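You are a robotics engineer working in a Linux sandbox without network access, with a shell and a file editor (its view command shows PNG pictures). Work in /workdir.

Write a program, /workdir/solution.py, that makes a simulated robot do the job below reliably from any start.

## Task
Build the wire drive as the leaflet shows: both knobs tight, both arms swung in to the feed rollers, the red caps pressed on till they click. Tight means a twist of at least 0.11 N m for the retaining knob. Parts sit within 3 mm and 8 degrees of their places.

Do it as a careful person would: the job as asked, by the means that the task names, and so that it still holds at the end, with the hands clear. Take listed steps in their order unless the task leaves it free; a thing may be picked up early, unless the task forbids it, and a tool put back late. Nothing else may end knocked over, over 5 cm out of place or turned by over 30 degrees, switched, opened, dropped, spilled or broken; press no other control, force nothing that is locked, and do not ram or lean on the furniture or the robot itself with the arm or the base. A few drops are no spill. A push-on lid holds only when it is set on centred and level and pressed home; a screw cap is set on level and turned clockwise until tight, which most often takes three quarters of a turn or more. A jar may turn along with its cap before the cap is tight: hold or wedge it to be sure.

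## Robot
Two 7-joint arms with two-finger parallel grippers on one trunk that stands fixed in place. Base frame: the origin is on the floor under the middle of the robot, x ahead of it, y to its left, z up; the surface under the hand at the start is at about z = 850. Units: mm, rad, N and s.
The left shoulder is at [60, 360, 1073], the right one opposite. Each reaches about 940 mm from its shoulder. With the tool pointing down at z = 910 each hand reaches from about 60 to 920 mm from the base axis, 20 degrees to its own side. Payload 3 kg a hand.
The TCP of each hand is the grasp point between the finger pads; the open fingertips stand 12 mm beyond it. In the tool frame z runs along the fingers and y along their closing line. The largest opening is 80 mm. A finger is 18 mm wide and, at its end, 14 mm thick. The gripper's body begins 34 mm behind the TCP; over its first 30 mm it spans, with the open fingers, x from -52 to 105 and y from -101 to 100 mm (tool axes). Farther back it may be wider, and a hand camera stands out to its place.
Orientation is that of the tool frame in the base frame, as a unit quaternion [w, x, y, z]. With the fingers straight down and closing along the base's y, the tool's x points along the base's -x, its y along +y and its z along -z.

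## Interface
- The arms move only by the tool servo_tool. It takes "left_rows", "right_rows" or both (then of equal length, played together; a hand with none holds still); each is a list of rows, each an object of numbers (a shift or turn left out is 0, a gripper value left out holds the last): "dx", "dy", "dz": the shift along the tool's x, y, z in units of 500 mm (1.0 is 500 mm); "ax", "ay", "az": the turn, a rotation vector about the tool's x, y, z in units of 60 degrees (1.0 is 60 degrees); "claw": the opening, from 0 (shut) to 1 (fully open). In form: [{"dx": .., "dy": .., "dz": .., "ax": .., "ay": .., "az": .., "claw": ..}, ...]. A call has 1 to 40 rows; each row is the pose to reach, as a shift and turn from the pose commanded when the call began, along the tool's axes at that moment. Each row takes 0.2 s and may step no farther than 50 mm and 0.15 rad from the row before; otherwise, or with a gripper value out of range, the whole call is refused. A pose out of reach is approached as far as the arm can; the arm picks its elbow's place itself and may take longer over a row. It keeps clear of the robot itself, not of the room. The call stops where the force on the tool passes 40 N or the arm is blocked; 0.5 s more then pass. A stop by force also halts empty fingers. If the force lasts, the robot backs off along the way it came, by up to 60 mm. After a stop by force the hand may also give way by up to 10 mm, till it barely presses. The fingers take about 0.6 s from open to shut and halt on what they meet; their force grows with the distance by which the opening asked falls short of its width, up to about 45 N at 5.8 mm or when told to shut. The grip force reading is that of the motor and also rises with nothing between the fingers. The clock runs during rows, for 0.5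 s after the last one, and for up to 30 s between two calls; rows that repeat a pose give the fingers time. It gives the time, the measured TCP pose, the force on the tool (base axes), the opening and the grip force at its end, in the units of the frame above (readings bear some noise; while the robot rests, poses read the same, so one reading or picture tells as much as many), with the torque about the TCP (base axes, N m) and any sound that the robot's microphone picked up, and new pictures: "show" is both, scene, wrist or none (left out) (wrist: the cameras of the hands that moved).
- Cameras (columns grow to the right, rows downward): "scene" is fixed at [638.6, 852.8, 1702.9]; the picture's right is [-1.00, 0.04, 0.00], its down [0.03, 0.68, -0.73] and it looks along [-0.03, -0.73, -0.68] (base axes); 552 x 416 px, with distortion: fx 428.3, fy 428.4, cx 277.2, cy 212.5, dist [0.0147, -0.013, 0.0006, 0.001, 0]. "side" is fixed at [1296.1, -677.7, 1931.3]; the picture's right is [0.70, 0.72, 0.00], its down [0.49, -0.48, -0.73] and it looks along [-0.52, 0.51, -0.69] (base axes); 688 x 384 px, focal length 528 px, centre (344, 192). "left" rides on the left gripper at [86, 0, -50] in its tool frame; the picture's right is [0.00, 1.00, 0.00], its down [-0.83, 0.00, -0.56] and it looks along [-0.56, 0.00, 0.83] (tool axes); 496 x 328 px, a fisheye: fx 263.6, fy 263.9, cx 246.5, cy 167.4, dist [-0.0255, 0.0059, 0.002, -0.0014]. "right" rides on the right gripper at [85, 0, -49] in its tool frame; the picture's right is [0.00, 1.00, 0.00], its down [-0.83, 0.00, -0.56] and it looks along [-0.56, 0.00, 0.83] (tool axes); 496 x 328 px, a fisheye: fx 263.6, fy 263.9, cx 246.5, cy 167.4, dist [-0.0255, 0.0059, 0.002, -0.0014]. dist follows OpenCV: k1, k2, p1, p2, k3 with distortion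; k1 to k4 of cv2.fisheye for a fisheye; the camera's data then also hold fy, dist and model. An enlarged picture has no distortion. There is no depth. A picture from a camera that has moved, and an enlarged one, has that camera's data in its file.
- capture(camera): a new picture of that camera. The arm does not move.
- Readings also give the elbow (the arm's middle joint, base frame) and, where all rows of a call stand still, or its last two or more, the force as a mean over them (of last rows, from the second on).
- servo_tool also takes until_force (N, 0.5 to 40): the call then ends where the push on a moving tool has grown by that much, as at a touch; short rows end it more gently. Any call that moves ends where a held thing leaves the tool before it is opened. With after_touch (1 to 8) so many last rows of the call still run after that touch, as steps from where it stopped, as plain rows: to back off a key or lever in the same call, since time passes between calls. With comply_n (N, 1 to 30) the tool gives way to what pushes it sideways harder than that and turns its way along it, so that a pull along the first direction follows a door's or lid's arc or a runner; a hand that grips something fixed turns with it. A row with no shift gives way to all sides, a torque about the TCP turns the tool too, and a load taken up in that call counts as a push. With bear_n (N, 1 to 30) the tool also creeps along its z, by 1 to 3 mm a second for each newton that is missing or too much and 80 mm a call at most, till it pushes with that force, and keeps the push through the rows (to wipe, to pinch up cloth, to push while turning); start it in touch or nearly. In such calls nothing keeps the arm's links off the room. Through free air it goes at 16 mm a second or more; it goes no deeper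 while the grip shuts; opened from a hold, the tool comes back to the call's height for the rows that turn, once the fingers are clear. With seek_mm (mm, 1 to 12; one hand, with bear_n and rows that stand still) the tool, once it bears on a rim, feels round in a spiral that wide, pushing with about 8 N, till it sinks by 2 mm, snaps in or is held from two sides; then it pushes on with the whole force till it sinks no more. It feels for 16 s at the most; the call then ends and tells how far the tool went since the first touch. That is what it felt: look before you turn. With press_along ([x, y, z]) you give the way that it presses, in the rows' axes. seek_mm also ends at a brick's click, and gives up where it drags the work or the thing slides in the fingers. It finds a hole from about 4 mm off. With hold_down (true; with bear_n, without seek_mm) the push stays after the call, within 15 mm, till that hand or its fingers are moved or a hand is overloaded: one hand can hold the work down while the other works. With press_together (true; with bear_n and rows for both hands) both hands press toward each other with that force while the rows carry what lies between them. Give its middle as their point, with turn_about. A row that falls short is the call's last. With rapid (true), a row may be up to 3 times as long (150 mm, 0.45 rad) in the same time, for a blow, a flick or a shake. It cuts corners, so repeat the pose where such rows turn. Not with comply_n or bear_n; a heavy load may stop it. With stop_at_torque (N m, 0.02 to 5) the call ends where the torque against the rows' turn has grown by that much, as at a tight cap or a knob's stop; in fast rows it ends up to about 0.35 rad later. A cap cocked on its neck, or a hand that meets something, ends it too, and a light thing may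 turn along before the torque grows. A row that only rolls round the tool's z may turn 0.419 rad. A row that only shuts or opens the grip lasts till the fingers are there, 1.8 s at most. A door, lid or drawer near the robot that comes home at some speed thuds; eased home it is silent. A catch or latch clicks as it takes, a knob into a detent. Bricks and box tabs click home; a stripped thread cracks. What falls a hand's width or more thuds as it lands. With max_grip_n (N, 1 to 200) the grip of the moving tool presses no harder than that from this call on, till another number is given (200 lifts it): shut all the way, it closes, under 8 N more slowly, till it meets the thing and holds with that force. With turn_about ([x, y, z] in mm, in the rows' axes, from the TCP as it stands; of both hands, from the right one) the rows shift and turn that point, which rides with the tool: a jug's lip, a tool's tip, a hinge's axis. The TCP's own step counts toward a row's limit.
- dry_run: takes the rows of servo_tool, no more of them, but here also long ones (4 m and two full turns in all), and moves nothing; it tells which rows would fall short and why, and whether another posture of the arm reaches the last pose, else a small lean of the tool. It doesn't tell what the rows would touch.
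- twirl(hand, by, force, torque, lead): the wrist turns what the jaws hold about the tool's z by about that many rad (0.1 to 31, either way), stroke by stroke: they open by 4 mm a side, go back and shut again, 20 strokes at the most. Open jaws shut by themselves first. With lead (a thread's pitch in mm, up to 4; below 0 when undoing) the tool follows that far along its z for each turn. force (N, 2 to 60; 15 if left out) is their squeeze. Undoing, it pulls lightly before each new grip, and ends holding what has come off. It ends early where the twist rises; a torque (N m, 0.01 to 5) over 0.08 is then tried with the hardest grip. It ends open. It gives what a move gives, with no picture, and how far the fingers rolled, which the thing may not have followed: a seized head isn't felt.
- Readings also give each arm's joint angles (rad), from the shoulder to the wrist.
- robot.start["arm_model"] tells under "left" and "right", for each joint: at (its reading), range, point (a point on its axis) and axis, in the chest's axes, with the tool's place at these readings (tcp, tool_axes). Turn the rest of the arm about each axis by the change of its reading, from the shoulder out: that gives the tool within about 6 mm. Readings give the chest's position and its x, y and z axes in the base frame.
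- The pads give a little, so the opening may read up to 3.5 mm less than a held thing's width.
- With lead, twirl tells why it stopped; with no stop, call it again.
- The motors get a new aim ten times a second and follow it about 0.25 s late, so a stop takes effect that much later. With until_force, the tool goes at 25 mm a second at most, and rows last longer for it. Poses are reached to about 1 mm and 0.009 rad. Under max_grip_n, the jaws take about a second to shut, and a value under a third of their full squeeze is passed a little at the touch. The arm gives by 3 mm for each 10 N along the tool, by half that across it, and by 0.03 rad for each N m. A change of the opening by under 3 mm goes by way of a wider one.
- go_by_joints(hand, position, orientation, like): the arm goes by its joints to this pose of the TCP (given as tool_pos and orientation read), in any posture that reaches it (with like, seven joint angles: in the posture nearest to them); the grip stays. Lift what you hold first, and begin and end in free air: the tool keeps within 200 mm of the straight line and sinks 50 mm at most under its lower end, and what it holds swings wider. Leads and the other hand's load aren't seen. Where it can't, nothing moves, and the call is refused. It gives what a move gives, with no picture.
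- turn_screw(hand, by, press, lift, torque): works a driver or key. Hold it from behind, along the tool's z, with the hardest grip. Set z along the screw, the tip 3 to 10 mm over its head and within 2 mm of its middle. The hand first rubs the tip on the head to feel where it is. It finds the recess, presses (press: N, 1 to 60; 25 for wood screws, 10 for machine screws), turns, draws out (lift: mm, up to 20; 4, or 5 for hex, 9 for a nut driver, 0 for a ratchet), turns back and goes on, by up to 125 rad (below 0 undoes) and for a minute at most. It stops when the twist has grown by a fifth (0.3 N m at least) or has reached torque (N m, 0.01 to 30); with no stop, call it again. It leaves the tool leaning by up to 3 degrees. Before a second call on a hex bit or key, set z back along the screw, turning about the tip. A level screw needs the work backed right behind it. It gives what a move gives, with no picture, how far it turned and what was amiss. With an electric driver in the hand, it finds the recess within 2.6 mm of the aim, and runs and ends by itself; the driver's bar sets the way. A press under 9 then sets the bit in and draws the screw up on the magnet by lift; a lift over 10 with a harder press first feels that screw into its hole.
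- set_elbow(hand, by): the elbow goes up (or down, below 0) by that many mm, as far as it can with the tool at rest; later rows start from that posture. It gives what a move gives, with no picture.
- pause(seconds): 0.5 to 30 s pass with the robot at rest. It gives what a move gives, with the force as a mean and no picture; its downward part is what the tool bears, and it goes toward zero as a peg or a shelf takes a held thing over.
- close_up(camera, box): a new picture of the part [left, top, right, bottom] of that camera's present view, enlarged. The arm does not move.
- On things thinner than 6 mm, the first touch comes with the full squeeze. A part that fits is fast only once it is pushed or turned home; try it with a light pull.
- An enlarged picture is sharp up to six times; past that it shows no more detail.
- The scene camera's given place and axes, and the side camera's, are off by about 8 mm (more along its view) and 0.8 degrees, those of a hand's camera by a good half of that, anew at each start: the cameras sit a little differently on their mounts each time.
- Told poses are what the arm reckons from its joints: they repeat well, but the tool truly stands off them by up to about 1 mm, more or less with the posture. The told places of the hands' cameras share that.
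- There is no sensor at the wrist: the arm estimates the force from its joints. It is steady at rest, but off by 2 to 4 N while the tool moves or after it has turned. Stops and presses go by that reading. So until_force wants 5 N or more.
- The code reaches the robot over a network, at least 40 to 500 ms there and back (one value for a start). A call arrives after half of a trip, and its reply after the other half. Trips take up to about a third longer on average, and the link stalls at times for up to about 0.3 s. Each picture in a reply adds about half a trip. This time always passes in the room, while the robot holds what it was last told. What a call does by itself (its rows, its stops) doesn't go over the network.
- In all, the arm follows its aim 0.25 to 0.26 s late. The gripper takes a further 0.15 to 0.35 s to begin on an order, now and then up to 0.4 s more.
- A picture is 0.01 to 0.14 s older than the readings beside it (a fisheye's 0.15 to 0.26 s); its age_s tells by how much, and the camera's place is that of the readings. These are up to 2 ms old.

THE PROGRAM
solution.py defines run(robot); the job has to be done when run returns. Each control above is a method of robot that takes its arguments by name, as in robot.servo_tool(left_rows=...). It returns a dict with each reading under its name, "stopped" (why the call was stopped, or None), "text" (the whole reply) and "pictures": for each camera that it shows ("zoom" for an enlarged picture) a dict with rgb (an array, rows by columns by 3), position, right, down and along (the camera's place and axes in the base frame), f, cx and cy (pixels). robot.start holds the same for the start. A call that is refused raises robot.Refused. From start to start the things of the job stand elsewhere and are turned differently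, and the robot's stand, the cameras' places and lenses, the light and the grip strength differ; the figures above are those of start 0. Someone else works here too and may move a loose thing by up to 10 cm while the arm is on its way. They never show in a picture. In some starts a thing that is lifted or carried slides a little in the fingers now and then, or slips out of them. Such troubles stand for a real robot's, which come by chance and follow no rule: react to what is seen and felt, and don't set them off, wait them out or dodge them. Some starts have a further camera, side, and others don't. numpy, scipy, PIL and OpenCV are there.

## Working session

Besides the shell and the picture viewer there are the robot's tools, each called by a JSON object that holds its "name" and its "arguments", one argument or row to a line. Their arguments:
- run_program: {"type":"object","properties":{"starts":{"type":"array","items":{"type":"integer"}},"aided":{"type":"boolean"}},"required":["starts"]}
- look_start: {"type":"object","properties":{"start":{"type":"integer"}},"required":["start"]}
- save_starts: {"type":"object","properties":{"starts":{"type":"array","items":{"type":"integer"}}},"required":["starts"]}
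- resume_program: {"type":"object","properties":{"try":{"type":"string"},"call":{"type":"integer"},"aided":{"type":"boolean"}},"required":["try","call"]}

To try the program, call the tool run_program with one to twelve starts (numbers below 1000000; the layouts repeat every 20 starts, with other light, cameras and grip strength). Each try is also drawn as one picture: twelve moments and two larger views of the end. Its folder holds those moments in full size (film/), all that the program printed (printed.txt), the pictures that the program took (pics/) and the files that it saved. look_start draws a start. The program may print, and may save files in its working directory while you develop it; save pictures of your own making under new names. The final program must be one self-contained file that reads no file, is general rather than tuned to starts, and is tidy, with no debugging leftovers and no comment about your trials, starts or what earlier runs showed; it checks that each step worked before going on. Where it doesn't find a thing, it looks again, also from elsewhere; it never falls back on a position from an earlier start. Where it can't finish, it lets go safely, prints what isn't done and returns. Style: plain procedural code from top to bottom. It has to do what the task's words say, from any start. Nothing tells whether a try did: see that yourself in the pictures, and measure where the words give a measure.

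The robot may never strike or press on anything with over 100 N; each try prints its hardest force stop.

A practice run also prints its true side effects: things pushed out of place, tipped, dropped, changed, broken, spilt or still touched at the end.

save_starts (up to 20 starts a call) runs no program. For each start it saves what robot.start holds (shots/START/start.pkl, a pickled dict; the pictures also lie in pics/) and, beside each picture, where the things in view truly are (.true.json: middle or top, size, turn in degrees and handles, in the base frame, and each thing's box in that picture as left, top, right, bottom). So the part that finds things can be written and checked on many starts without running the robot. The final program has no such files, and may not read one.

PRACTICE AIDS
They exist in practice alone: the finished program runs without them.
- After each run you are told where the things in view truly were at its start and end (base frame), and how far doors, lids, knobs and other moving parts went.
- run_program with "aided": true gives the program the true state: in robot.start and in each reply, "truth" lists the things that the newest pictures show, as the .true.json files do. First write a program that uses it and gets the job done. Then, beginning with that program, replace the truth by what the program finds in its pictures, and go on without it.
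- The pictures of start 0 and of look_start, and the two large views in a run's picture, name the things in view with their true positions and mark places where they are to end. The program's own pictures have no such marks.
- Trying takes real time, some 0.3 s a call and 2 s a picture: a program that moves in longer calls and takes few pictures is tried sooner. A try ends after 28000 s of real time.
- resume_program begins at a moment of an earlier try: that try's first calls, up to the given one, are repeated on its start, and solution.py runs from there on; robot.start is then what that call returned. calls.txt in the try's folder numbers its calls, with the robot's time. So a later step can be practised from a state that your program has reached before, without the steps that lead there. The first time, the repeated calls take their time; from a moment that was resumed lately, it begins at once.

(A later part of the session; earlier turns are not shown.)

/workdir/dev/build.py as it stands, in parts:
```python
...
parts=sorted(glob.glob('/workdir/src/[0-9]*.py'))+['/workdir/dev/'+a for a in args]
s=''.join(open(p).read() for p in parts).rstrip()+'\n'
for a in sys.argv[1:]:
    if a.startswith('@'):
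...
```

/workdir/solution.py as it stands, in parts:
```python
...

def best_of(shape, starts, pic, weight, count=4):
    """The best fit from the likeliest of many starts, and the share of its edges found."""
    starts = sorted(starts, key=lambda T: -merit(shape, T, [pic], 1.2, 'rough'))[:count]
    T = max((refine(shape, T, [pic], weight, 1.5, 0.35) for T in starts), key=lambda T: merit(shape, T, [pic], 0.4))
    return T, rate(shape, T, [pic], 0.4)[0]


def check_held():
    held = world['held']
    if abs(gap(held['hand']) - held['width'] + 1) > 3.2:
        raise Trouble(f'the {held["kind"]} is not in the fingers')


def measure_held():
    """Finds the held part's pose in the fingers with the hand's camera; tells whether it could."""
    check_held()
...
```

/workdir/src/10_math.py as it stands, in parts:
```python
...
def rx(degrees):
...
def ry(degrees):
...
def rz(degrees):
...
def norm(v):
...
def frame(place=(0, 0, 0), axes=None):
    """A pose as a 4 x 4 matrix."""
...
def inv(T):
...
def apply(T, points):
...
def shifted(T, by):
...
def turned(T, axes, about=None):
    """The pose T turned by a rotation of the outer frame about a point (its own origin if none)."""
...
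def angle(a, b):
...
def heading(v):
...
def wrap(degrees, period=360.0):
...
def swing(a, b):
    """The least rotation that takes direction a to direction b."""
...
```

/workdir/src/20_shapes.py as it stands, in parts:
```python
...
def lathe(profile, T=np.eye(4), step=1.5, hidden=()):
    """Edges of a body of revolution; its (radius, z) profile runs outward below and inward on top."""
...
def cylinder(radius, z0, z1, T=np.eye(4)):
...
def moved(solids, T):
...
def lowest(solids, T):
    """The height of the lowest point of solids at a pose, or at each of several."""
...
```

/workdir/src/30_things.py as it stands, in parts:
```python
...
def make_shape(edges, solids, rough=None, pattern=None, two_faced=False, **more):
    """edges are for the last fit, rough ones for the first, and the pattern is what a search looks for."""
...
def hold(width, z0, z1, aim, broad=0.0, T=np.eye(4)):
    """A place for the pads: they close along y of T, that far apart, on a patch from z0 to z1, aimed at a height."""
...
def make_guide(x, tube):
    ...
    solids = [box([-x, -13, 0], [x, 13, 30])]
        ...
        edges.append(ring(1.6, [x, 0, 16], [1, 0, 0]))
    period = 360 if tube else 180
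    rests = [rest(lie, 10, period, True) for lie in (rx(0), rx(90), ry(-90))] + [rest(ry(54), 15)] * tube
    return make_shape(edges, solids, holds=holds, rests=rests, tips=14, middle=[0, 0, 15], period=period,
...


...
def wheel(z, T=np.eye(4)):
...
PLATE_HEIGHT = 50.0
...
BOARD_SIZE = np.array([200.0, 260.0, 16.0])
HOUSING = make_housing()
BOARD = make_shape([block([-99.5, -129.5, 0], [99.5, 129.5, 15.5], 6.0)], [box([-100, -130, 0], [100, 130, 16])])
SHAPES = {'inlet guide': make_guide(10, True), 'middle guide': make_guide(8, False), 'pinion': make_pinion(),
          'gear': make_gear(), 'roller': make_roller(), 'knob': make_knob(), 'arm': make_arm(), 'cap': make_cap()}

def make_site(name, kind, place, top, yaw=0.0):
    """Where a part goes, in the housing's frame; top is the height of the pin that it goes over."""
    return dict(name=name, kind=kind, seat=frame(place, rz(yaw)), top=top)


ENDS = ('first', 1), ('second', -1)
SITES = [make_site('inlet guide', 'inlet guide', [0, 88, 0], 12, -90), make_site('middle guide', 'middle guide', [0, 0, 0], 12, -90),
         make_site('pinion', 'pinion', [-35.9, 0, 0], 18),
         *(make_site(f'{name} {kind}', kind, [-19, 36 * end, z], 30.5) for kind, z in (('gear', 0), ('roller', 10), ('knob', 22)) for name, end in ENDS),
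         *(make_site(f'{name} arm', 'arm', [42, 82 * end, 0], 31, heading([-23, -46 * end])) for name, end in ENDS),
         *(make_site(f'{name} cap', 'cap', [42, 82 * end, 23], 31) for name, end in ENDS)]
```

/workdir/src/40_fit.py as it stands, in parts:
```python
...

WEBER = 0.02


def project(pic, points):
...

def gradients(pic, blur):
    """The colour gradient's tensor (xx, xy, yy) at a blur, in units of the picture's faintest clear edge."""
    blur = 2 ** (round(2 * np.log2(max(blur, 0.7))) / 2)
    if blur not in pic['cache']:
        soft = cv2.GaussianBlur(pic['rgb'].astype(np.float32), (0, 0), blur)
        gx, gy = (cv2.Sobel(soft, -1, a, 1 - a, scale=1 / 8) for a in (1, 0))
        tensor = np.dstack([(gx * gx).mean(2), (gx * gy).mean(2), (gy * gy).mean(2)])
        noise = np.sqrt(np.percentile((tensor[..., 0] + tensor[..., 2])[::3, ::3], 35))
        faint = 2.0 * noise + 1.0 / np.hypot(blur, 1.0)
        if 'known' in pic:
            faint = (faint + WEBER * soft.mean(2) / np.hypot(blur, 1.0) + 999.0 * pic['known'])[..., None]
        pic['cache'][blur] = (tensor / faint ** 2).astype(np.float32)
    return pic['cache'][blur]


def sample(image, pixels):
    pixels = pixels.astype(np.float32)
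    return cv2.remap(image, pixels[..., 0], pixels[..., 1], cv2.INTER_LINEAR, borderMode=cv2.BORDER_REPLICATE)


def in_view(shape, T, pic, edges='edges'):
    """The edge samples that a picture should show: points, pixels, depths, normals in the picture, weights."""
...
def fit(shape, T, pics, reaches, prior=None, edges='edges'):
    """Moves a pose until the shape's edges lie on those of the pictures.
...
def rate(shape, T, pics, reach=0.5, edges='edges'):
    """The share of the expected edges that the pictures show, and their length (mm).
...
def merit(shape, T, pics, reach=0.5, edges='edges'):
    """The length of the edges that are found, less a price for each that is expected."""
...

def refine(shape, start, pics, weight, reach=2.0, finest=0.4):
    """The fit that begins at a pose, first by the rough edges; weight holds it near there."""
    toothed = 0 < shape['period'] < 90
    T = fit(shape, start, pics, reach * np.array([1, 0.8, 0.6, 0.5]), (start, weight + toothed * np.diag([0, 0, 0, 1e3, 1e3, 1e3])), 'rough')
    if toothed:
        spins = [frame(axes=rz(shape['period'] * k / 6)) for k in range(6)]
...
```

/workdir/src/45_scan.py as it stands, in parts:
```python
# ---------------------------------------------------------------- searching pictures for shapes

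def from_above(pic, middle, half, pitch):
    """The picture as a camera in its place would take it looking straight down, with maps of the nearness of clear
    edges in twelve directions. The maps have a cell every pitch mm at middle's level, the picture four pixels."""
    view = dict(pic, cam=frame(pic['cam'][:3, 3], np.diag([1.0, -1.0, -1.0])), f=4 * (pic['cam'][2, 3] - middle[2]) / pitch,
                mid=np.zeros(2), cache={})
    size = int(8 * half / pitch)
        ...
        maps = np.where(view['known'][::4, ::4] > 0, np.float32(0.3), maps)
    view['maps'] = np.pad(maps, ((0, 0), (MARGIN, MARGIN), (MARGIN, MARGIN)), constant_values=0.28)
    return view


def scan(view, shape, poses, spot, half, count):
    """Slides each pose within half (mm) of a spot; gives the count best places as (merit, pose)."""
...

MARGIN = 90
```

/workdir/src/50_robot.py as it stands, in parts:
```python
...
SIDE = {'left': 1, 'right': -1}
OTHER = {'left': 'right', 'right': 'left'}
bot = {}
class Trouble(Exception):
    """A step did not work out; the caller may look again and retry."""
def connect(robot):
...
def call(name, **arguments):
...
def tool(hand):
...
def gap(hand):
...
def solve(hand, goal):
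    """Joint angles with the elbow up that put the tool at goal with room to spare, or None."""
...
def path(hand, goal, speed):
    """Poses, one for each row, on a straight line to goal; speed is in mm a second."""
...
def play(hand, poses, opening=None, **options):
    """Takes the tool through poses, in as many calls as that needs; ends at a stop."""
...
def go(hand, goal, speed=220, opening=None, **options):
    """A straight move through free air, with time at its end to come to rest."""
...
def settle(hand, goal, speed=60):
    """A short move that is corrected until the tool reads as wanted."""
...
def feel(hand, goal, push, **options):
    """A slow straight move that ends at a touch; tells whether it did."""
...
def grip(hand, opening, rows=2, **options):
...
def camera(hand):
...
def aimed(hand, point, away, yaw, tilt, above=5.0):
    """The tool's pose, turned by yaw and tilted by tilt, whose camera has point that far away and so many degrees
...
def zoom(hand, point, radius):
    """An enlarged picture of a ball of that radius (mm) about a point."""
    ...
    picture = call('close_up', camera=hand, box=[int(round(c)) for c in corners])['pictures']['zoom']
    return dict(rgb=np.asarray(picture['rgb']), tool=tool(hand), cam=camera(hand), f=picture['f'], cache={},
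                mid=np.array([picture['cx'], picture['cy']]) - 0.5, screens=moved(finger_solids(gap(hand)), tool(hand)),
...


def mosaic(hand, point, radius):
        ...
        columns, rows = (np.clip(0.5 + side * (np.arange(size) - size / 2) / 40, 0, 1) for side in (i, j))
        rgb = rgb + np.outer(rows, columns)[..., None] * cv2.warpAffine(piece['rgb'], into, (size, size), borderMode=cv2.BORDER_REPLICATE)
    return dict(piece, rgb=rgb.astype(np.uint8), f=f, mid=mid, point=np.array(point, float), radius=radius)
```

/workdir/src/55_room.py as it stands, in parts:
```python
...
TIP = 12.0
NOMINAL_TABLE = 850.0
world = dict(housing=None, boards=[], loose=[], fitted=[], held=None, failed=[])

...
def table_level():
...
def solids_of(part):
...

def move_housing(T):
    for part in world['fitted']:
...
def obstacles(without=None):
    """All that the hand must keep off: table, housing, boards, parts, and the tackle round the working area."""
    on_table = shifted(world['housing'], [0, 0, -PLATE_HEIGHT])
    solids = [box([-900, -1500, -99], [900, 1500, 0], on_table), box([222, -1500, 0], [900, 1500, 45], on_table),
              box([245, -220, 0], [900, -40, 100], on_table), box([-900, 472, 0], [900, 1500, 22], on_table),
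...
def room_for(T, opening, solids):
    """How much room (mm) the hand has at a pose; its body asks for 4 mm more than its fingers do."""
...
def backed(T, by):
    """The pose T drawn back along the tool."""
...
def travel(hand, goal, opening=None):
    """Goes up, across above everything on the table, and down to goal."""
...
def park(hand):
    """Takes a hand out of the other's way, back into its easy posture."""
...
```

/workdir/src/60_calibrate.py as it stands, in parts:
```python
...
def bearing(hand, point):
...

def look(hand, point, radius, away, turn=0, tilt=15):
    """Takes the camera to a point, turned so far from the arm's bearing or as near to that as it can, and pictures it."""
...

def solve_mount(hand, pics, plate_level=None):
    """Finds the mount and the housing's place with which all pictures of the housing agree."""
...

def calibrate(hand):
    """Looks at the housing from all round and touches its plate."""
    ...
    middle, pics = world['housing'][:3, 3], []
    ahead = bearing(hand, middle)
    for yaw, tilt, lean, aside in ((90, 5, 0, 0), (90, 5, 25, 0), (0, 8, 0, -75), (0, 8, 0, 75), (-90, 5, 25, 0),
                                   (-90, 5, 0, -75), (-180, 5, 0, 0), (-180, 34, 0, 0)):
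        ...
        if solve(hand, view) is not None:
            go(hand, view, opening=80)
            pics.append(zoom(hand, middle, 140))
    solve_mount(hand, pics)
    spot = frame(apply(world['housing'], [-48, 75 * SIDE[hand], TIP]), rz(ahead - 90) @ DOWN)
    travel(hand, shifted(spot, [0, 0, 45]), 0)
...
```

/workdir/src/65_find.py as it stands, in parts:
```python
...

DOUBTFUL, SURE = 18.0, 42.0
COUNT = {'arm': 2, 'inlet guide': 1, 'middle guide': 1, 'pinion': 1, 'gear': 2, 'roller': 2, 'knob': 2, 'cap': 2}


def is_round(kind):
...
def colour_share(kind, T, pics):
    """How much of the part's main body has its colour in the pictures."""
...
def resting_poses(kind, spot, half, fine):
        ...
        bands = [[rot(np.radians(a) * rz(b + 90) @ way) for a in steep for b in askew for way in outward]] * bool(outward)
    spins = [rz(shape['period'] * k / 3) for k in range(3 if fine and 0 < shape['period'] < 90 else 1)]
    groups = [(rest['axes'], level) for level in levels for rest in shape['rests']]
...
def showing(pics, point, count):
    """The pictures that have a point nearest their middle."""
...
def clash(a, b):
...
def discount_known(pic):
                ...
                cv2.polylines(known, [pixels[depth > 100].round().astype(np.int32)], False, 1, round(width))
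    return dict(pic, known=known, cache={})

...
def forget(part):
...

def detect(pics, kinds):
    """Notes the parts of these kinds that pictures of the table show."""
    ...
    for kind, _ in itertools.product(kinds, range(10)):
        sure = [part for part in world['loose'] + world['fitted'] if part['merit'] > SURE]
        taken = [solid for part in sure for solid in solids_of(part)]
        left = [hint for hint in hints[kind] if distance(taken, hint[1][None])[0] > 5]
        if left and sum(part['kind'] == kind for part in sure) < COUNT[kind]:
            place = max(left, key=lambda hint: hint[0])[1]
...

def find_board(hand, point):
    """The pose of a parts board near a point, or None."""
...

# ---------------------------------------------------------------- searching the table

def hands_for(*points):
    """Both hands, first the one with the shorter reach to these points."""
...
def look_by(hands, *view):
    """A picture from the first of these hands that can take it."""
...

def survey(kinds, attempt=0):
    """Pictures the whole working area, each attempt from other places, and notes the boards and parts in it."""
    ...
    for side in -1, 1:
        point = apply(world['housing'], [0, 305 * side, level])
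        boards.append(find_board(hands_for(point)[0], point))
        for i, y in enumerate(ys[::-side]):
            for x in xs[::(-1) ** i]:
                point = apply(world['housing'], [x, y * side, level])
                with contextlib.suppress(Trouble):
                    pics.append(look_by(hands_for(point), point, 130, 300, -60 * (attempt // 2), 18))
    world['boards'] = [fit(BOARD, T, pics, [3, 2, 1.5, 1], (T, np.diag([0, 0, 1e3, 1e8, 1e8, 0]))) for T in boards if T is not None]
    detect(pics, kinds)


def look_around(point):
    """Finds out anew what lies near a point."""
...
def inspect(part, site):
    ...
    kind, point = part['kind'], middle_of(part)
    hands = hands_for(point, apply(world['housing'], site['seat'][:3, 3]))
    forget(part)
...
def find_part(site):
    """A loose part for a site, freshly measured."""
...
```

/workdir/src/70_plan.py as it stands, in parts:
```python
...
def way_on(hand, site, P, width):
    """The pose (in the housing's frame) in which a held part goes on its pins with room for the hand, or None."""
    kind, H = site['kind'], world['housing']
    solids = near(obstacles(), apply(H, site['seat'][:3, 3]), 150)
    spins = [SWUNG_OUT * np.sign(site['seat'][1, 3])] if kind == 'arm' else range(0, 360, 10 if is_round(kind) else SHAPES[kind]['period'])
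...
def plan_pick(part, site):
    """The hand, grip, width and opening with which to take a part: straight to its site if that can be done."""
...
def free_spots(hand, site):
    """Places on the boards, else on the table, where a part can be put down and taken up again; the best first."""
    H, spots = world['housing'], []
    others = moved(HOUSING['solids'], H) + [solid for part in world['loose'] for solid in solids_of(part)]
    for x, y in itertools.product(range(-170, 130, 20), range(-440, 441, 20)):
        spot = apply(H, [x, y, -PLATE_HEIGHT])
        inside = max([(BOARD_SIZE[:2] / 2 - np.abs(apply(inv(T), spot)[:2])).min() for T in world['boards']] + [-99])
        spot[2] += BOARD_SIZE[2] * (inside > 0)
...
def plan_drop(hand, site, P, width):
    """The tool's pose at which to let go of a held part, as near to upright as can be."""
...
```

```bash
cd /workdir && python3 - <<'EOF'
import re
def sub(f,a,b,n=1):
    s=open('src/'+f).read(); assert s.count(a)>=1,(f,a); s=s.replace(a,b) if n==0 else s.replace(a,b,n); open('src/'+f,'w').write(s)
# bounded cache
s=open('src/40_fit.py').read()
i,j=s.index('def gradients'),s.index('def sample')
s=s[:i]+'''def gradients(pic, blur):
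    """The colour gradient's tensor (xx, xy, yy) at a blur, in units of the picture's faintest clear edge."""
    blur = 2 ** (round(2 * np.log2(max(blur, 0.7))) / 2)
    key = id(pic), blur
    if key not in recent:
        soft = cv2.GaussianBlur(pic['rgb'].astype(np.float32), (0, 0), blur)
        gx, gy = (cv2.Sobel(soft, -1, a, 1 - a, scale=1 / 8) for a in (1, 0))
        tensor = cv2.merge([cv2.transform(a * b, np.full((1, 3), 1 / 3)) for a, b in ((gx, gx), (gx, gy), (gy, gy))])
        noise = np.sqrt(np.percentile(tensor[::3, ::3, 0] + tensor[::3, ::3, 2], 35))
        faint = np.float32(2.0 * noise + 1.0 / np.hypot(blur, 1.0))
        if 'known' in pic:
            faint = (faint + soft.mean(2) * np.float32(WEBER / np.hypot(blur, 1.0)) + np.float32(999) * pic['known'])[..., None]
        tensor /= faint ** 2
        recent[key] = pic, tensor
    recent[key] = recent.pop(key)
    while len(recent) > 1 and sum(tensor.nbytes for _, tensor in recent.values()) > 6e7:
        del recent[next(iter(recent))]
    return recent[key][1]


'''+s[j:]
s=s.replace('WEBER = 0.02\n','WEBER = 0.02\nrecent = {}\n')
s=s.replace('''    toothed = 0 < shape['period'] < 90
    T = fit(shape, start, pics, reach * np.array([1, 0.8, 0.6, 0.5]), (start, weight + toothed * np.diag([0, 0, 0, 1e3, 1e3, 1e3])), 'rough')
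    if toothed:''','''    stiffer = weight + is_toothed(shape) * np.diag([0, 0, 0, 1e3, 1e3, 1e3])
    T = fit(shape, start, pics, reach * np.array([1, 0.8, 0.6, 0.5]), (start, stiffer), 'rough')
    if is_toothed(shape):''')
s=s.replace('def refine(','''def is_toothed(shape):
    return 0 < shape['period'] < 90


def refine(''')
s=s.rstrip()+'''


def best_of(shape, starts, pic, weight, count=4):
    """The best fit from the likeliest of many starts, and the share of its edges found."""
    first = 'rough'
    if is_toothed(shape):
        first, starts = 'edges', [T @ frame(axes=rz(shape['period'] * k / 4)) for T in starts for k in range(4)]
    fits = []
    for start in sorted(starts, key=lambda T: -merit(shape, T, [pic], 1.2, first))[:count]:
        T = fit(shape, start, [pic], [1.5, 1.2, 0.9], (start, weight), first)
        fits.append(fit(shape, T, [pic], np.geomspace(1.2, 0.35, 6), (start, weight)))
    T = max(fits, key=lambda T: merit(shape, T, [pic], 0.4))
    return T, rate(shape, T, [pic], 0.4)[0]
'''
open('src/40_fit.py','w').write(s)
sub('45_scan.py',"mid=np.zeros(2), cache={})","mid=np.zeros(2))")
sub('45_scan.py',"    view['maps'] = np.pad(maps, ((0, 0), (MARGIN, MARGIN), (MARGIN, MARGIN)), constant_values=0.28)\n    return view",
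 "    return dict(view, maps=np.pad(maps, ((0, 0), (MARGIN, MARGIN), (MARGIN, MARGIN)), constant_values=0.28))")
sub('45_scan.py',"\n\n\nMARGIN = 90\n","\n")
sub('45_scan.py',"for shapes\n\n","for shapes\n\nMARGIN = 90\n\n\n")
sub('50_robot.py',"f=picture['f'], cache={},","f=picture['f'],")
sub('50_robot.py',"rgb = rgb + np.outer(rows, columns)[..., None] * cv2.warpAffine(piece['rgb'], into, (size, size), borderMode=cv2.BORDER_REPLICATE)",
 "share = np.outer(rows, columns).astype(np.float32)[..., None]\n        rgb = rgb + share * cv2.warpAffine(piece['rgb'], into, (size, size), borderMode=cv2.BORDER_REPLICATE)")
sub('65_find.py',"return dict(pic, known=known, cache={})","return dict(pic, known=known)")
sub('65_find.py',"fine and 0 < shape['period'] < 90","fine and is_toothed(shape)",0)
# third hold for the guides
sub('30_things.py',"    period = 360 if tube else 180\n","    holds.append(hold(30, -13, 13, 0, x, frame([0, 0, 15], rx(90))))\n    period = 360 if tube else 180\n")
s=open('src/30_things.py').read()
s=s[:s.index('def make_site')]+'''def make_site(name, kind, place, top, yaw=0.0):
    """Where a part goes, in the housing's frame, with the height of its pin's top and the edges seen round that pin."""
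    edges, foot = HOUSING['edges'], frame([*place[:2], 0])
    marks = [edges[(np.linalg.norm(edges[:, :2] - place[:2], axis=1) < 11) & (edges[:, 2] > 0)]]
    solids = list(HOUSING['solids'])
    if kind == 'knob':
        marks.append(wheel(10, foot))
        solids.append(cylinder(18.4, 0, 22, foot))
    if kind == 'cap':
        marks.append(lathe([(12, 9), (10.9, 9), (10.9, 22), (0, 22)], foot, 1.0, hidden=(1,)))
        solids.append(cylinder(10.9, 0, 22, foot))
    return dict(name=name, kind=kind, seat=frame(place, rz(yaw)), rise=top - place[2], marks=make_shape(marks, solids, period=0))


'''+s[s.index('ENDS ='):]
open('src/30_things.py','w').write(s)
# room
sub('55_room.py',"world = dict(housing=None, boards=[], loose=[], fitted=[], held=None, failed=[])","world = dict(housing=None, bench=None, boards=[], loose=[], fitted=[], held=None, placed={}, fast=set(), failed=[])")
sub('55_room.py',"    on_table = shifted(world['housing'], [0, 0, -PLATE_HEIGHT])\n","    on_table = frame([*world['bench'][:2, 3], table_level()], world['bench'][:3, :3])\n")
sub('55_room.py',"def move_housing(T):","def seat_of(site):\n    return world['housing'] @ site['seat']\n\n\ndef move_housing(T):")
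s=open('src/60_calibrate.py').read()
i,j=s.index('def look('),s.index('def solve_mount')
s=s[:i]+'''def aim_at(hand, point, away, turn=0, tilt=15):
    """Takes the camera to a point, turned so far from the arm's bearing or as near to that as it can."""
    park(OTHER[hand])
    solids = obstacles() if world['housing'] is not None else []
    for more_turn, more_tilt in (0, 0), (0, -15), (-45, 0), (45, 0), (-90, 0), (-90, -15), (-180, 0), (-180, -20), (0, -30):
        view = aimed(hand, point, away, bearing(hand, point) + turn + more_turn, tilt + more_tilt)
        if solve(hand, view) is not None and room_for(view, 80, solids) > 20:
            return travel(hand, view, 80)
    raise Trouble(f'the {hand} camera cannot get to {np.round(point[:2])}')


def look(hand, point, radius, *view):
    aim_at(hand, point, *view)
    return (mosaic if 100 < radius < 200 else zoom)(hand, point, radius)


def find_housing(first_turn=0):
    """The housing's rough pose, from the first of several views that shows it."""
    poses = np.array([frame(axes=rz(yaw)) for yaw in range(0, 360, 3)])
    views = ('left', 610, 20), ('right', 610, -20), ('left', 610, 260), ('right', 610, -260), ('left', 440, 20), ('right', 780, -20)
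    for turn, (hand, x, y) in itertools.product((first_turn, first_turn - 60), views):
        spot, fits = np.array([x, y, table_level() + PLATE_HEIGHT]), []
        with contextlib.suppress(Trouble):
            pic = look(hand, spot, 250, 380, turn, 12)
            for _, T in scan(from_above(pic, spot, 330, 3), HOUSING, poses, spot, 220, 4):
                for start in T, turned(T, rz(180)):
                    fits.append(fit(HOUSING, start, [pic], [8, 6, 5, 4, 3, 2, 2], (start, np.diag([0, 0, 0, 1e5, 1e5, 0])), 'rough'))
            T = max(fits, key=lambda T: merit(HOUSING, T, [pic], 1.5, 'rough'))
            if merit(HOUSING, T, [pic], 1.5, 'rough') > 330:
                return frame(T[:3, 3], rz(heading(T[:3, 0])))
    raise Trouble('the housing is not in sight')


'''+s[j:]
s=s.rstrip()+'''


def get_bearings():
    """Finds the housing and calibrates both cameras on it."""
    for attempt in range(4):
        try:
            world['housing'] = world['bench'] = find_housing(-30 * attempt)
            for hand in SIDE:
                calibrate(hand, 12 * attempt)
            world['bench'] = world['housing']
            return
        except Trouble as trouble:
            print(f'cameras: {trouble}')
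    raise Trouble('the cameras could not be calibrated')
'''
s=s.replace('def calibrate(hand):','def calibrate(hand, turn):').replace('ahead = bearing(hand, middle)\n','ahead = bearing(hand, middle) + turn\n')
s=s.replace("            go(hand, view, opening=80)\n","            (go if pics else travel)(hand, view, opening=80)\n")
s=s.replace("spot = frame(apply(world['housing'], [-48, 75 * SIDE[hand], TIP])","spot = frame(apply(world['housing'], [-48, (75 + turn / 3) * SIDE[hand], TIP])")
open('src/60_calibrate.py','w').write(s)
sub('65_find.py',"point = apply(world['housing'], [0, 305 * side, level])\n        boards.append(find_board(hands_for(point)[0], point))",
 "with contextlib.suppress(Trouble):\n            boards.append(find_board(apply(world['bench'], [0, 305 * side, level])))")
sub('65_find.py',"point = apply(world['housing'], [x, y * side, level])","point = apply(world['bench'], [x, y * side, level])")
sub('65_find.py',"    world['boards'] = [fit(BOARD, T, pics, [3, 2, 1.5, 1], (T, np.diag([0, 0, 1e3, 1e8, 1e8, 0]))) for T in boards if T is not None]\n",
 "    if len(boards) >= len(world['boards']):\n        world['boards'] = [fit(BOARD, T, showing(pics, T[:3, 3], 6), [3, 2, 1.5, 1], (T, FLAT)) for T in boards]\n")
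s=open('src/65_find.py').read()
i,j=s.index('def find_board'),s.index('# ---------------------------------------------------------------- searching the table')
s=s[:i]+s[j:]
s=s.replace('def survey(','''def find_board(point):
    """The pose of a parts board near a point."""
    poses = np.array([frame(axes=rz(yaw)) for yaw in range(-90, 90, 2)])
    for turn in 0, -90, 45:
        pic = look_by(hands_for(point), point, 230, 380, turn)
        fits = [fit(BOARD, T, [pic], [6, 4, 3, 2, 1.5], (T, FLAT))
                for _, T in scan(from_above(pic, point, 300, 3), BOARD, poses, point - [0, 0, BOARD_SIZE[2]], 130, 3)]
        T = max(fits, key=lambda T: merit(BOARD, T, [pic], 1.5))
        if merit(BOARD, T, [pic], 1.5) > 150:
            return T
    raise Trouble('no board is there')


def survey(''')
s=s.replace("DOUBTFUL, SURE = 18.0, 42.0\n","DOUBTFUL, SURE = 18.0, 42.0\nFLAT = np.diag([0, 0, 1e3, 1e8, 1e8, 0])\n")
s=s.replace("apply(world['housing'], site['seat'][:3, 3]))","seat_of(site)[:3, 3])")
s=s.replace("def look_around(point):",'''def missing(kind):
    return sum(part['kind'] == kind and part['merit'] > SURE for part in world['loose'] + world['fitted']) < COUNT[kind]


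def look_around(point):''')
s=s.replace('''        sure = [part for part in world['loose'] + world['fitted'] if part['merit'] > SURE]
        taken = [solid for part in sure for solid in solids_of(part)]
''','''        taken = [solid for part in world['loose'] + world['fitted'] if part['merit'] > SURE for solid in solids_of(part)]
''').replace("if left and sum(part['kind'] == kind for part in sure) < COUNT[kind]:","if left and missing(kind):")
i,j=s.index('def missing'),s.index('def look_around')
m=s[i:j]; s=s[:i]+s[j:]; s=s.replace('def detect(',m+'def detect(')
open('src/65_find.py','w').write(s)
s=open('src/70_plan.py').read()
s=s.replace("apply(world['housing'], site['seat'][:3, 3])","seat_of(site)[:3, 3]").replace("apply(H, site['seat'][:3, 3])","seat_of(site)[:3, 3]")
s=s.replace("        spot = apply(H, [x, y, -PLATE_HEIGHT])\n","        spot = apply(world['bench'], [x, y, -PLATE_HEIGHT])\n")
s=s.replace("    H, spots = world['housing'], []\n    others = moved(HOUSING['solids'], H)","    spots = []\n    others = moved(HOUSING['solids'], world['housing'])")
open('src/70_plan.py','w').write(s)
EOF
cat > src/75_handle.py <<'EOF'


# ---------------------------------------------------------------- picking up and putting down

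def picture_of(hand, kind, T, margin):
    span = apply(T, SHAPES[kind]['edges'][:, :3])
    middle = (span.min(0) + span.max(0)) / 2
    return zoom(hand, middle, np.linalg.norm(span - middle, axis=1).max() + margin)


def is_held():
    held = world['held']
    return held is not None and abs(gap(held['hand']) - held['width'] + 1) < 3.2


def check_held():
    if not is_held():
        raise Trouble(f'the {world["held"]["kind"]} is not in the fingers')


def measure_held():
    """Brings the held part's pose in the fingers up to date with the hand's camera."""
    check_held()
    held = world['held']
    shape, here = SHAPES[held['kind']], tool(held['hand'])
    pic = picture_of(held['hand'], held['kind'], here @ held['P'], 6)
    axes = np.kron(np.eye(2), here[:3, :3])
    loose, stiff = (axes @ np.diag([0.1, 1, 0.1, roll, pitch, 20]) @ axes.T for roll, pitch in ((3000, 100), (1e6, 1e6)))
    middle, fits = apply(held['P'], shape['middle']), []
    for shifts, pitches in ((-3, -1.5, 0, 1.5, 3), (0, -6, 6)), (range(-10, 11, 2), range(-24, 25, 8)):
        starts = [here @ shifted(turned(held['P'], ry(pitch), middle), [x, 0, z]) for x in shifts for z in shifts for pitch in pitches]
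        fits.append(best_of(shape, starts, pic, loose, 5))
        if fits[-1][1] > 0.42:
            break
    T, share = max(fits, key=lambda found: found[1])
    if share > 0.3:
        axis = (here @ held['P'])[:3, 2]
        if angle(T[:3, 2], axis) < 3:
            T = turned(T, swing(T[:3, 2], axis), apply(T, shape['middle']))
            T = fit(shape, T, [pic], [0.8, 0.6, 0.45, 0.35], (T, stiff))
        held['P'] = inv(here) @ T


def take_hold(part, site):
    """Grips a part, after a last look from just above it."""
    kind, shape = part['kind'], SHAPES[part['kind']]
    hand, G, width, opening = plan_pick(part, site)
    world['failed'].append((hand, part['T'] @ G))
    park(OTHER[hand])
    travel(hand, backed(part['T'] @ G, 40), opening)
    pic = picture_of(hand, kind, part['T'], 8)
    starts = [shifted(part['T'], [x, y, 0]) for x in (-2, 0, 2) for y in (-2, 0, 2)]
    T, share = best_of(shape, starts, pic, np.diag([0.05, 0.05, 1e4, 1e8, 1e8, 100]), 3)
    if share < 0.27:
        raise Trouble(f'the {kind} is no longer where it was')
    if is_round(kind):
        G = inv(T) @ shifted(part['T'], T[:3, 3] - part['T'][:3, 3]) @ G
    goal = T @ G
    settle(hand, backed(goal, 24), 80)
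    if feel(hand, goal, 7, speed=25) and (inv(tool(hand)) @ goal)[2, 3] > 2:
        raise Trouble(f'the fingers met something on their way to the {kind}')
    forget(part)
    world['held'] = dict(hand=hand, kind=kind, width=width, P=inv(G))
    grip(hand, 0)
    check_held()


def pick(part, site):
    take_hold(part, site)
    hand = world['held']['hand']
    go(hand, shifted(tool(hand), [0, 0, 45]), 70)
    measure_held()
    world['failed'].pop()


def let_go(wider):
    """Opens the fingers by that much and draws them back; gives the part as it was held."""
    held, world['held'] = world['held'], None
    hand = held['hand']
    part = dict(kind=held['kind'], T=tool(hand) @ held['P'], merit=2 * SURE, handled=True)
    grip(hand, held['width'] + wider, 4)
    go(hand, backed(tool(hand), 40), 70)
    return part


def put_down(site):
    """Lays the held part on a free spot, turned as far toward upright as the hand can."""
    held = world['held']
    hand, solids = held['hand'], SHAPES[held['kind']]['solids']
    goal = plan_drop(hand, site, held['P'], held['width'])
    floor = lowest(solids, goal @ held['P'])
    world['failed'].append((hand, goal))
    travel(hand, shifted(goal, [0, 0, 35]))
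    measure_held()
    goal = shifted(goal, [0, 0, floor - lowest(solids, goal @ held['P'])])
    if feel(hand, goal, 6, speed=20) and tool(hand)[2, 3] > goal[2, 3] + 7:
        raise Trouble(f'the hand met something as it put the {held["kind"]} down')
    check_held()
    world['failed'].pop()
    world['loose'].append(let_go(10))
EOF
cat > src/80_install.py <<'EOF'


# ---------------------------------------------------------------- putting parts on

KNOB_TORQUE = 0.18
THREAD_PITCH = 1.25


def fitted_solids():
    return [solid for part in world['fitted'] for solid in solids_of(part)]


def measure_site(hand, site):
    """Brings the housing's pose up to date from a wide and a close picture of a site, taken past the held part."""
    H, held = world['housing'], world['held']
    top = seat_of(site)[:3, 3] + [0, 0, site['rise']]
    in_hand = moved(SHAPES[held['kind']]['solids'], tool(hand) @ held['P'])
    wide = zoom(hand, top, 75)
    wide['screens'] += in_hand + fitted_solids()
    weight = np.diag([0.3, 0.3, 1e4, 1e8, 1e8, 1e5])
    for shifts in (0,), (-3, 0, 3), (-9, -6, -3, 0, 3, 6, 9):
        starts = [shifted(H, [x, y, 0]) for x in shifts for y in shifts]
        T = max((fit(HOUSING, T, [wide], [2.5, 2, 1.5, 1, 0.7, 0.7], (T, weight)) for T in starts), key=lambda T: merit(HOUSING, T, [wide], 0.8))
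        if rate(HOUSING, T, [wide], 0.8)[0] > 0.4:
            break
    if rate(HOUSING, T, [wide], 0.8)[0] < 0.25:
        raise Trouble('the housing is not where it was')
    move_housing(T)
    close = zoom(hand, seat_of(site)[:3, 3] + [0, 0, site['rise'] - 7], 27)
    close['screens'] += in_hand + [solid for part in world['fitted'] if norm(part['T'][:2, 3] - top[:2]) > 12 for solid in solids_of(part)]
    starts = [shifted(T, [x, y, 0]) for x in (-1.2, 0, 1.2) for y in (-1.2, 0, 1.2)]
    T, share = best_of(site['marks'], starts, close, np.diag([0.3, 0.3, 1e4, 1e8, 1e8, 1e8]), 5)
    if share > 0.25:
        move_housing(T)


def put_on(site):
    """Brings the held part to the top of its pin; gives False if it does not lie right in the fingers for that."""
    held, kind = world['held'], site['kind']
    hand = held['hand']
    for arrived in False, True:
        straight = angle(held['P'][:3, 2], [0, 0, -1]) < (3 if kind == 'knob' else 10) and (kind != 'knob' or abs(held['P'][0, 3]) < 2.5)
        seat = way_on(hand, site, held['P'], held['width']) if straight else None
        if seat is None:
            return False
        (go if arrived else travel)(hand, shifted(world['housing'] @ seat @ inv(held['P']), [0, 0, site['rise'] + 30]))
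        measure_held()
    measure_site(hand, site)
    world['placed'][site['name']], bot['heard'] = seat, ''
    goal = world['housing'] @ seat @ inv(held['P'])
    settle(hand, shifted(goal, [0, 0, site['rise'] + 3]))
    if kind == 'knob' and not feel(hand, shifted(goal, [0, 0, site['rise'] - 7]), 6, speed=12):
        raise Trouble('the knob did not meet its stud')
    check_held()
    return True


def on_pin(hand, site):
    """Pictures a part that should be on its pin, at any height; gives its pose, or None."""
    kind, rise = site['kind'], site['rise']
    T = world['housing'] @ world['placed'][site['name']]
    pic = picture_of(hand, kind, shifted(T, [0, 0, rise / 2]), rise / 2 + 5)
    pic['screens'] += fitted_solids() + [solid for solid in moved(HOUSING['solids'], world['housing']) if kind in ('gear', 'roller') and solid[0]]
    fits = []
    for heights, turns in ((0, 1.5) if kind != 'knob' else range(10), (0,)), (np.arange(0, rise + 1, 1.5), range(-30, 31, 6) if kind == 'arm' else (0,)):
        starts = [shifted(T, [x, y, z]) @ frame(axes=rz(turn)) for z in heights for turn in turns
                  for x, y in ((0, 0), (1.5, 0), (-1.5, 0), (0, 1.5), (0, -1.5))]
        fits.append(best_of(SHAPES[kind], starts, pic, np.diag([0.3, 0.3, 0.02, 1e5, 1e5, 20]), 6))
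        if fits[-1][1] > 0.42:
            break
    found, share = max(fits, key=lambda found: found[1])
    return found if share > 0.3 and colour_share(kind, found, [pic]) > 0.3 else None


def look_at_site(site):
    """The part on a site's pin, seen from where a hand is or else from other sides; None if it is not there."""
    point = seat_of(site)[:3, 3] + [0, 0, 10]
    hand = min(SIDE, key=lambda hand: norm(tool(hand)[:3, 3] - point))
    for turn in [None] * (norm(tool(hand)[:3, 3] - point) < 100) + [-45, -135, 45]:
        if turn is not None:
            hand = hands_for(point)[0]
            aim_at(hand, point, 170, turn, 12)
        T = on_pin(hand, site)
        if T is not None:
            return dict(kind=site['kind'], name=site['name'], T=T, merit=np.inf)


def height_of(T, site):
    return T[2, 3] - seat_of(site)[2, 3]


def is_home(part, site):
    askew = 0 if is_round(site['kind']) else wrap(heading(part['T'][:3, 0]) - heading(seat_of(site)[:3, 0]), SHAPES[site['kind']]['period'])
    return height_of(part['T'], site) < 2 and abs(askew) < 4 and (site['kind'] not in ('knob', 'cap') or site['name'] in world['fast'])


def push_down(hand, site):
    """Lowers the held part to its seat, feeling for the bore if it meets the rim."""
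    level = tool(hand)[2, 3] - height_of(tool(hand) @ world['held']['P'], site)
    for push in 7, 12, 0, 12, 0, 14:
        if push:
            feel(hand, shifted(tool(hand), [0, 0, level - tool(hand)[2, 3] - 0.7 * push]), push)
        else:
            play(hand, [tool(hand)] * 2, bear_n=10, seek_mm=3)
        check_held()
        if tool(hand)[2, 3] < level + 2:
            return
    raise Trouble(f'the {site["name"]} does not go on')


def swing_in(hand, site):
    """Turns the held arm about its post until its roller meets the feed roller."""
    now = tool(hand) @ world['held']['P']
    home = heading(seat_of(site)[:3, 0]) - 1.2 * np.sign(site['seat'][1, 3])
    goal = turned(shifted(tool(hand), [0, 0, 0.4]), rz(wrap(home - heading(now[:3, 0]))), now[:3, 3])
    play(hand, path(hand, goal, 20) + [goal])
    world['placed'][site['name']] = site['seat']


def press_home(hand, site):
    """Presses the held cap until it clicks."""
    for push in 0, 10, 16, 24, 32:
        if push:
            feel(hand, shifted(tool(hand), [0, 0, -2 - 0.65 * push]), push, speed=12)
        if 'snap' in bot['heard'] or 'click' in bot['heard']:
            return world['fast'].add(site['name'])
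    raise Trouble('the cap does not click')


def tighten(hand, site):
    """Turns the held knob down its stud until it has resisted twice in a row."""
    above, world['held'], stops = world['held']['P'][2, 3], None, 0
    for by in 10, 14, 14, 8, 8, 8, 8:
        reply = call('twirl', hand=hand, by=by, force=25, torque=KNOB_TORQUE, lead=THREAD_PITCH)
        stops = stops + 1 if 'twist' in str(reply['stopped']) else 0
        knob = on_pin(hand, site)
        if knob is None or height_of(knob, site) > site['rise'] - 0.6:
            break
        if stops > 1 and height_of(knob, site) < 2:
            world['fast'].add(site['name'])
            return go(hand, backed(tool(hand), 40), 70)
        settle(hand, frame(knob[:3, 3] + [0, 0, above], tool(hand)[:3, :3]))
    raise Trouble(f'the {site["name"]} is not down tight yet')


def work_home(site):
    """Takes the part that is held on its pin the rest of the way, and lets go."""
    hand = world['held']['hand']
    if site['kind'] == 'knob':
        return tighten(hand, site)
    push_down(hand, site)
    if site['kind'] == 'arm':
        swing_in(hand, site)
    if site['kind'] == 'cap':
        press_home(hand, site)
    let_go(6)
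EOF
cat > src/90_run.py <<'EOF'


# ---------------------------------------------------------------- the job

def recover(site):
    """After trouble: lays down what is still held, draws the hand back and looks at what lies there now."""
    hand = min(SIDE, key=lambda hand: tool(hand)[2, 3])
    point, held = tool(hand)[:3, 3], world['held']
    if is_held():
        world['placed'].pop(site['name'], None)
        go(held['hand'], shifted(tool(held['hand']), [0, 0, 45]), 50)
        measure_held()
        put_down(site)
    else:
        world['held'] = None
        if held:
            grip(held['hand'], max(held['width'], gap(held['hand'])) + 6, 4)
        go(hand, backed(tool(hand), 40), 60)
    T, H = find_housing(), world['housing']
    if norm(T[:2, 3] - H[:2, 3]) > 4 or angle(T[:3, 0], H[:3, 0]) > 1.5:
        move_housing(frame([*T[:2, 3], H[2, 3]], T[:3, :3]))
    if site['name'] not in world['placed']:
        look_around(point)
        if missing(site['kind']):
            survey([site['kind']])


def advance(site):
    """Looks how a site stands and does the next thing for it; tells whether its part is home."""
    part = look_at_site(site) if site['name'] in world['placed'] else None
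    if part and is_home(part, site):
        world['loose'] = [other for other in world['loose'] if not clash(part, other)]
        world['fitted'].append(dict(part, T=frame(seat_of(site)[:3, 3], rz(heading(part['T'][:3, 0])))))
        return True
    if part and height_of(part['T'], site) < site['rise'] - 0.6:
        take_hold(part, site)
        work_home(site)
        return False
    if world['placed'].pop(site['name'], None) is not None and not part:
        look_around(seat_of(site)[:3, 3])
    world['fast'].discard(site['name'])
    pick(part or find_part(site), site)
    if put_on(site):
        work_home(site)
    else:
        put_down(site)
    return False


def fit_part(site):
    """Works at a site, as often as it takes, until its part is seen to be home."""
    world['fitted'] = [part for part in world['fitted'] if part['name'] != site['name']]
    shaken = False
    for _ in range(20):
        try:
            if shaken:
                recover(site)
                shaken = False
            if advance(site):
                return
        except Trouble as trouble:
            print(f'{site["name"]}: {trouble}')
            shaken = world['held'] is not None or not shaken
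    raise Trouble(f'the {site["name"]} could not be fitted')


def run(robot):
    connect(robot)
    try:
        get_bearings()
        survey(list(COUNT))
        for site in SITES + [site for site in SITES if site['kind'] == 'arm']:
            fit_part(site)
        print('The wire drive is built.')
    except Trouble as trouble:
        done = [part['name'] for part in world['fitted']]
        print(f'Stopped: {trouble}. Not done:', ', '.join(site['name'] for site in SITES if site['name'] not in done))
    with contextlib.suppress(Trouble):
        if world['held']:
            hand = world['held']['hand']
            feel(hand, shifted(tool(hand), [0, 0, table_level() - tool(hand)[2, 3]]), 6)
            let_go(8)
    for hand in SIDE:
        with contextlib.suppress(Trouble):
            park(hand)
EOF
python3 - <<'EOF'
s=open('/workdir/dev/build.py').read()
s=s.replace("s=''.join(open(p).read() for p in parts).rstrip()+'\\n'","s='\\n\\n\\n'.join(open(p).read().strip() for p in parts)+'\\n'")
open('/workdir/dev/build.py','w').write(s)
EOF
cat dev/build.py | head -5
```

```text
import sys,glob,pickle,base64,numpy as np
args=[a for a in sys.argv[1:] if not a.startswith('@')]
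parts=sorted(glob.glob('/workdir/src/[0-9]*.py'))+['/workdir/dev/'+a for a in args]
s='\n\n\n'.join(open(p).read().strip() for p in parts)+'\n'
for a in sys.argv[1:]:
```

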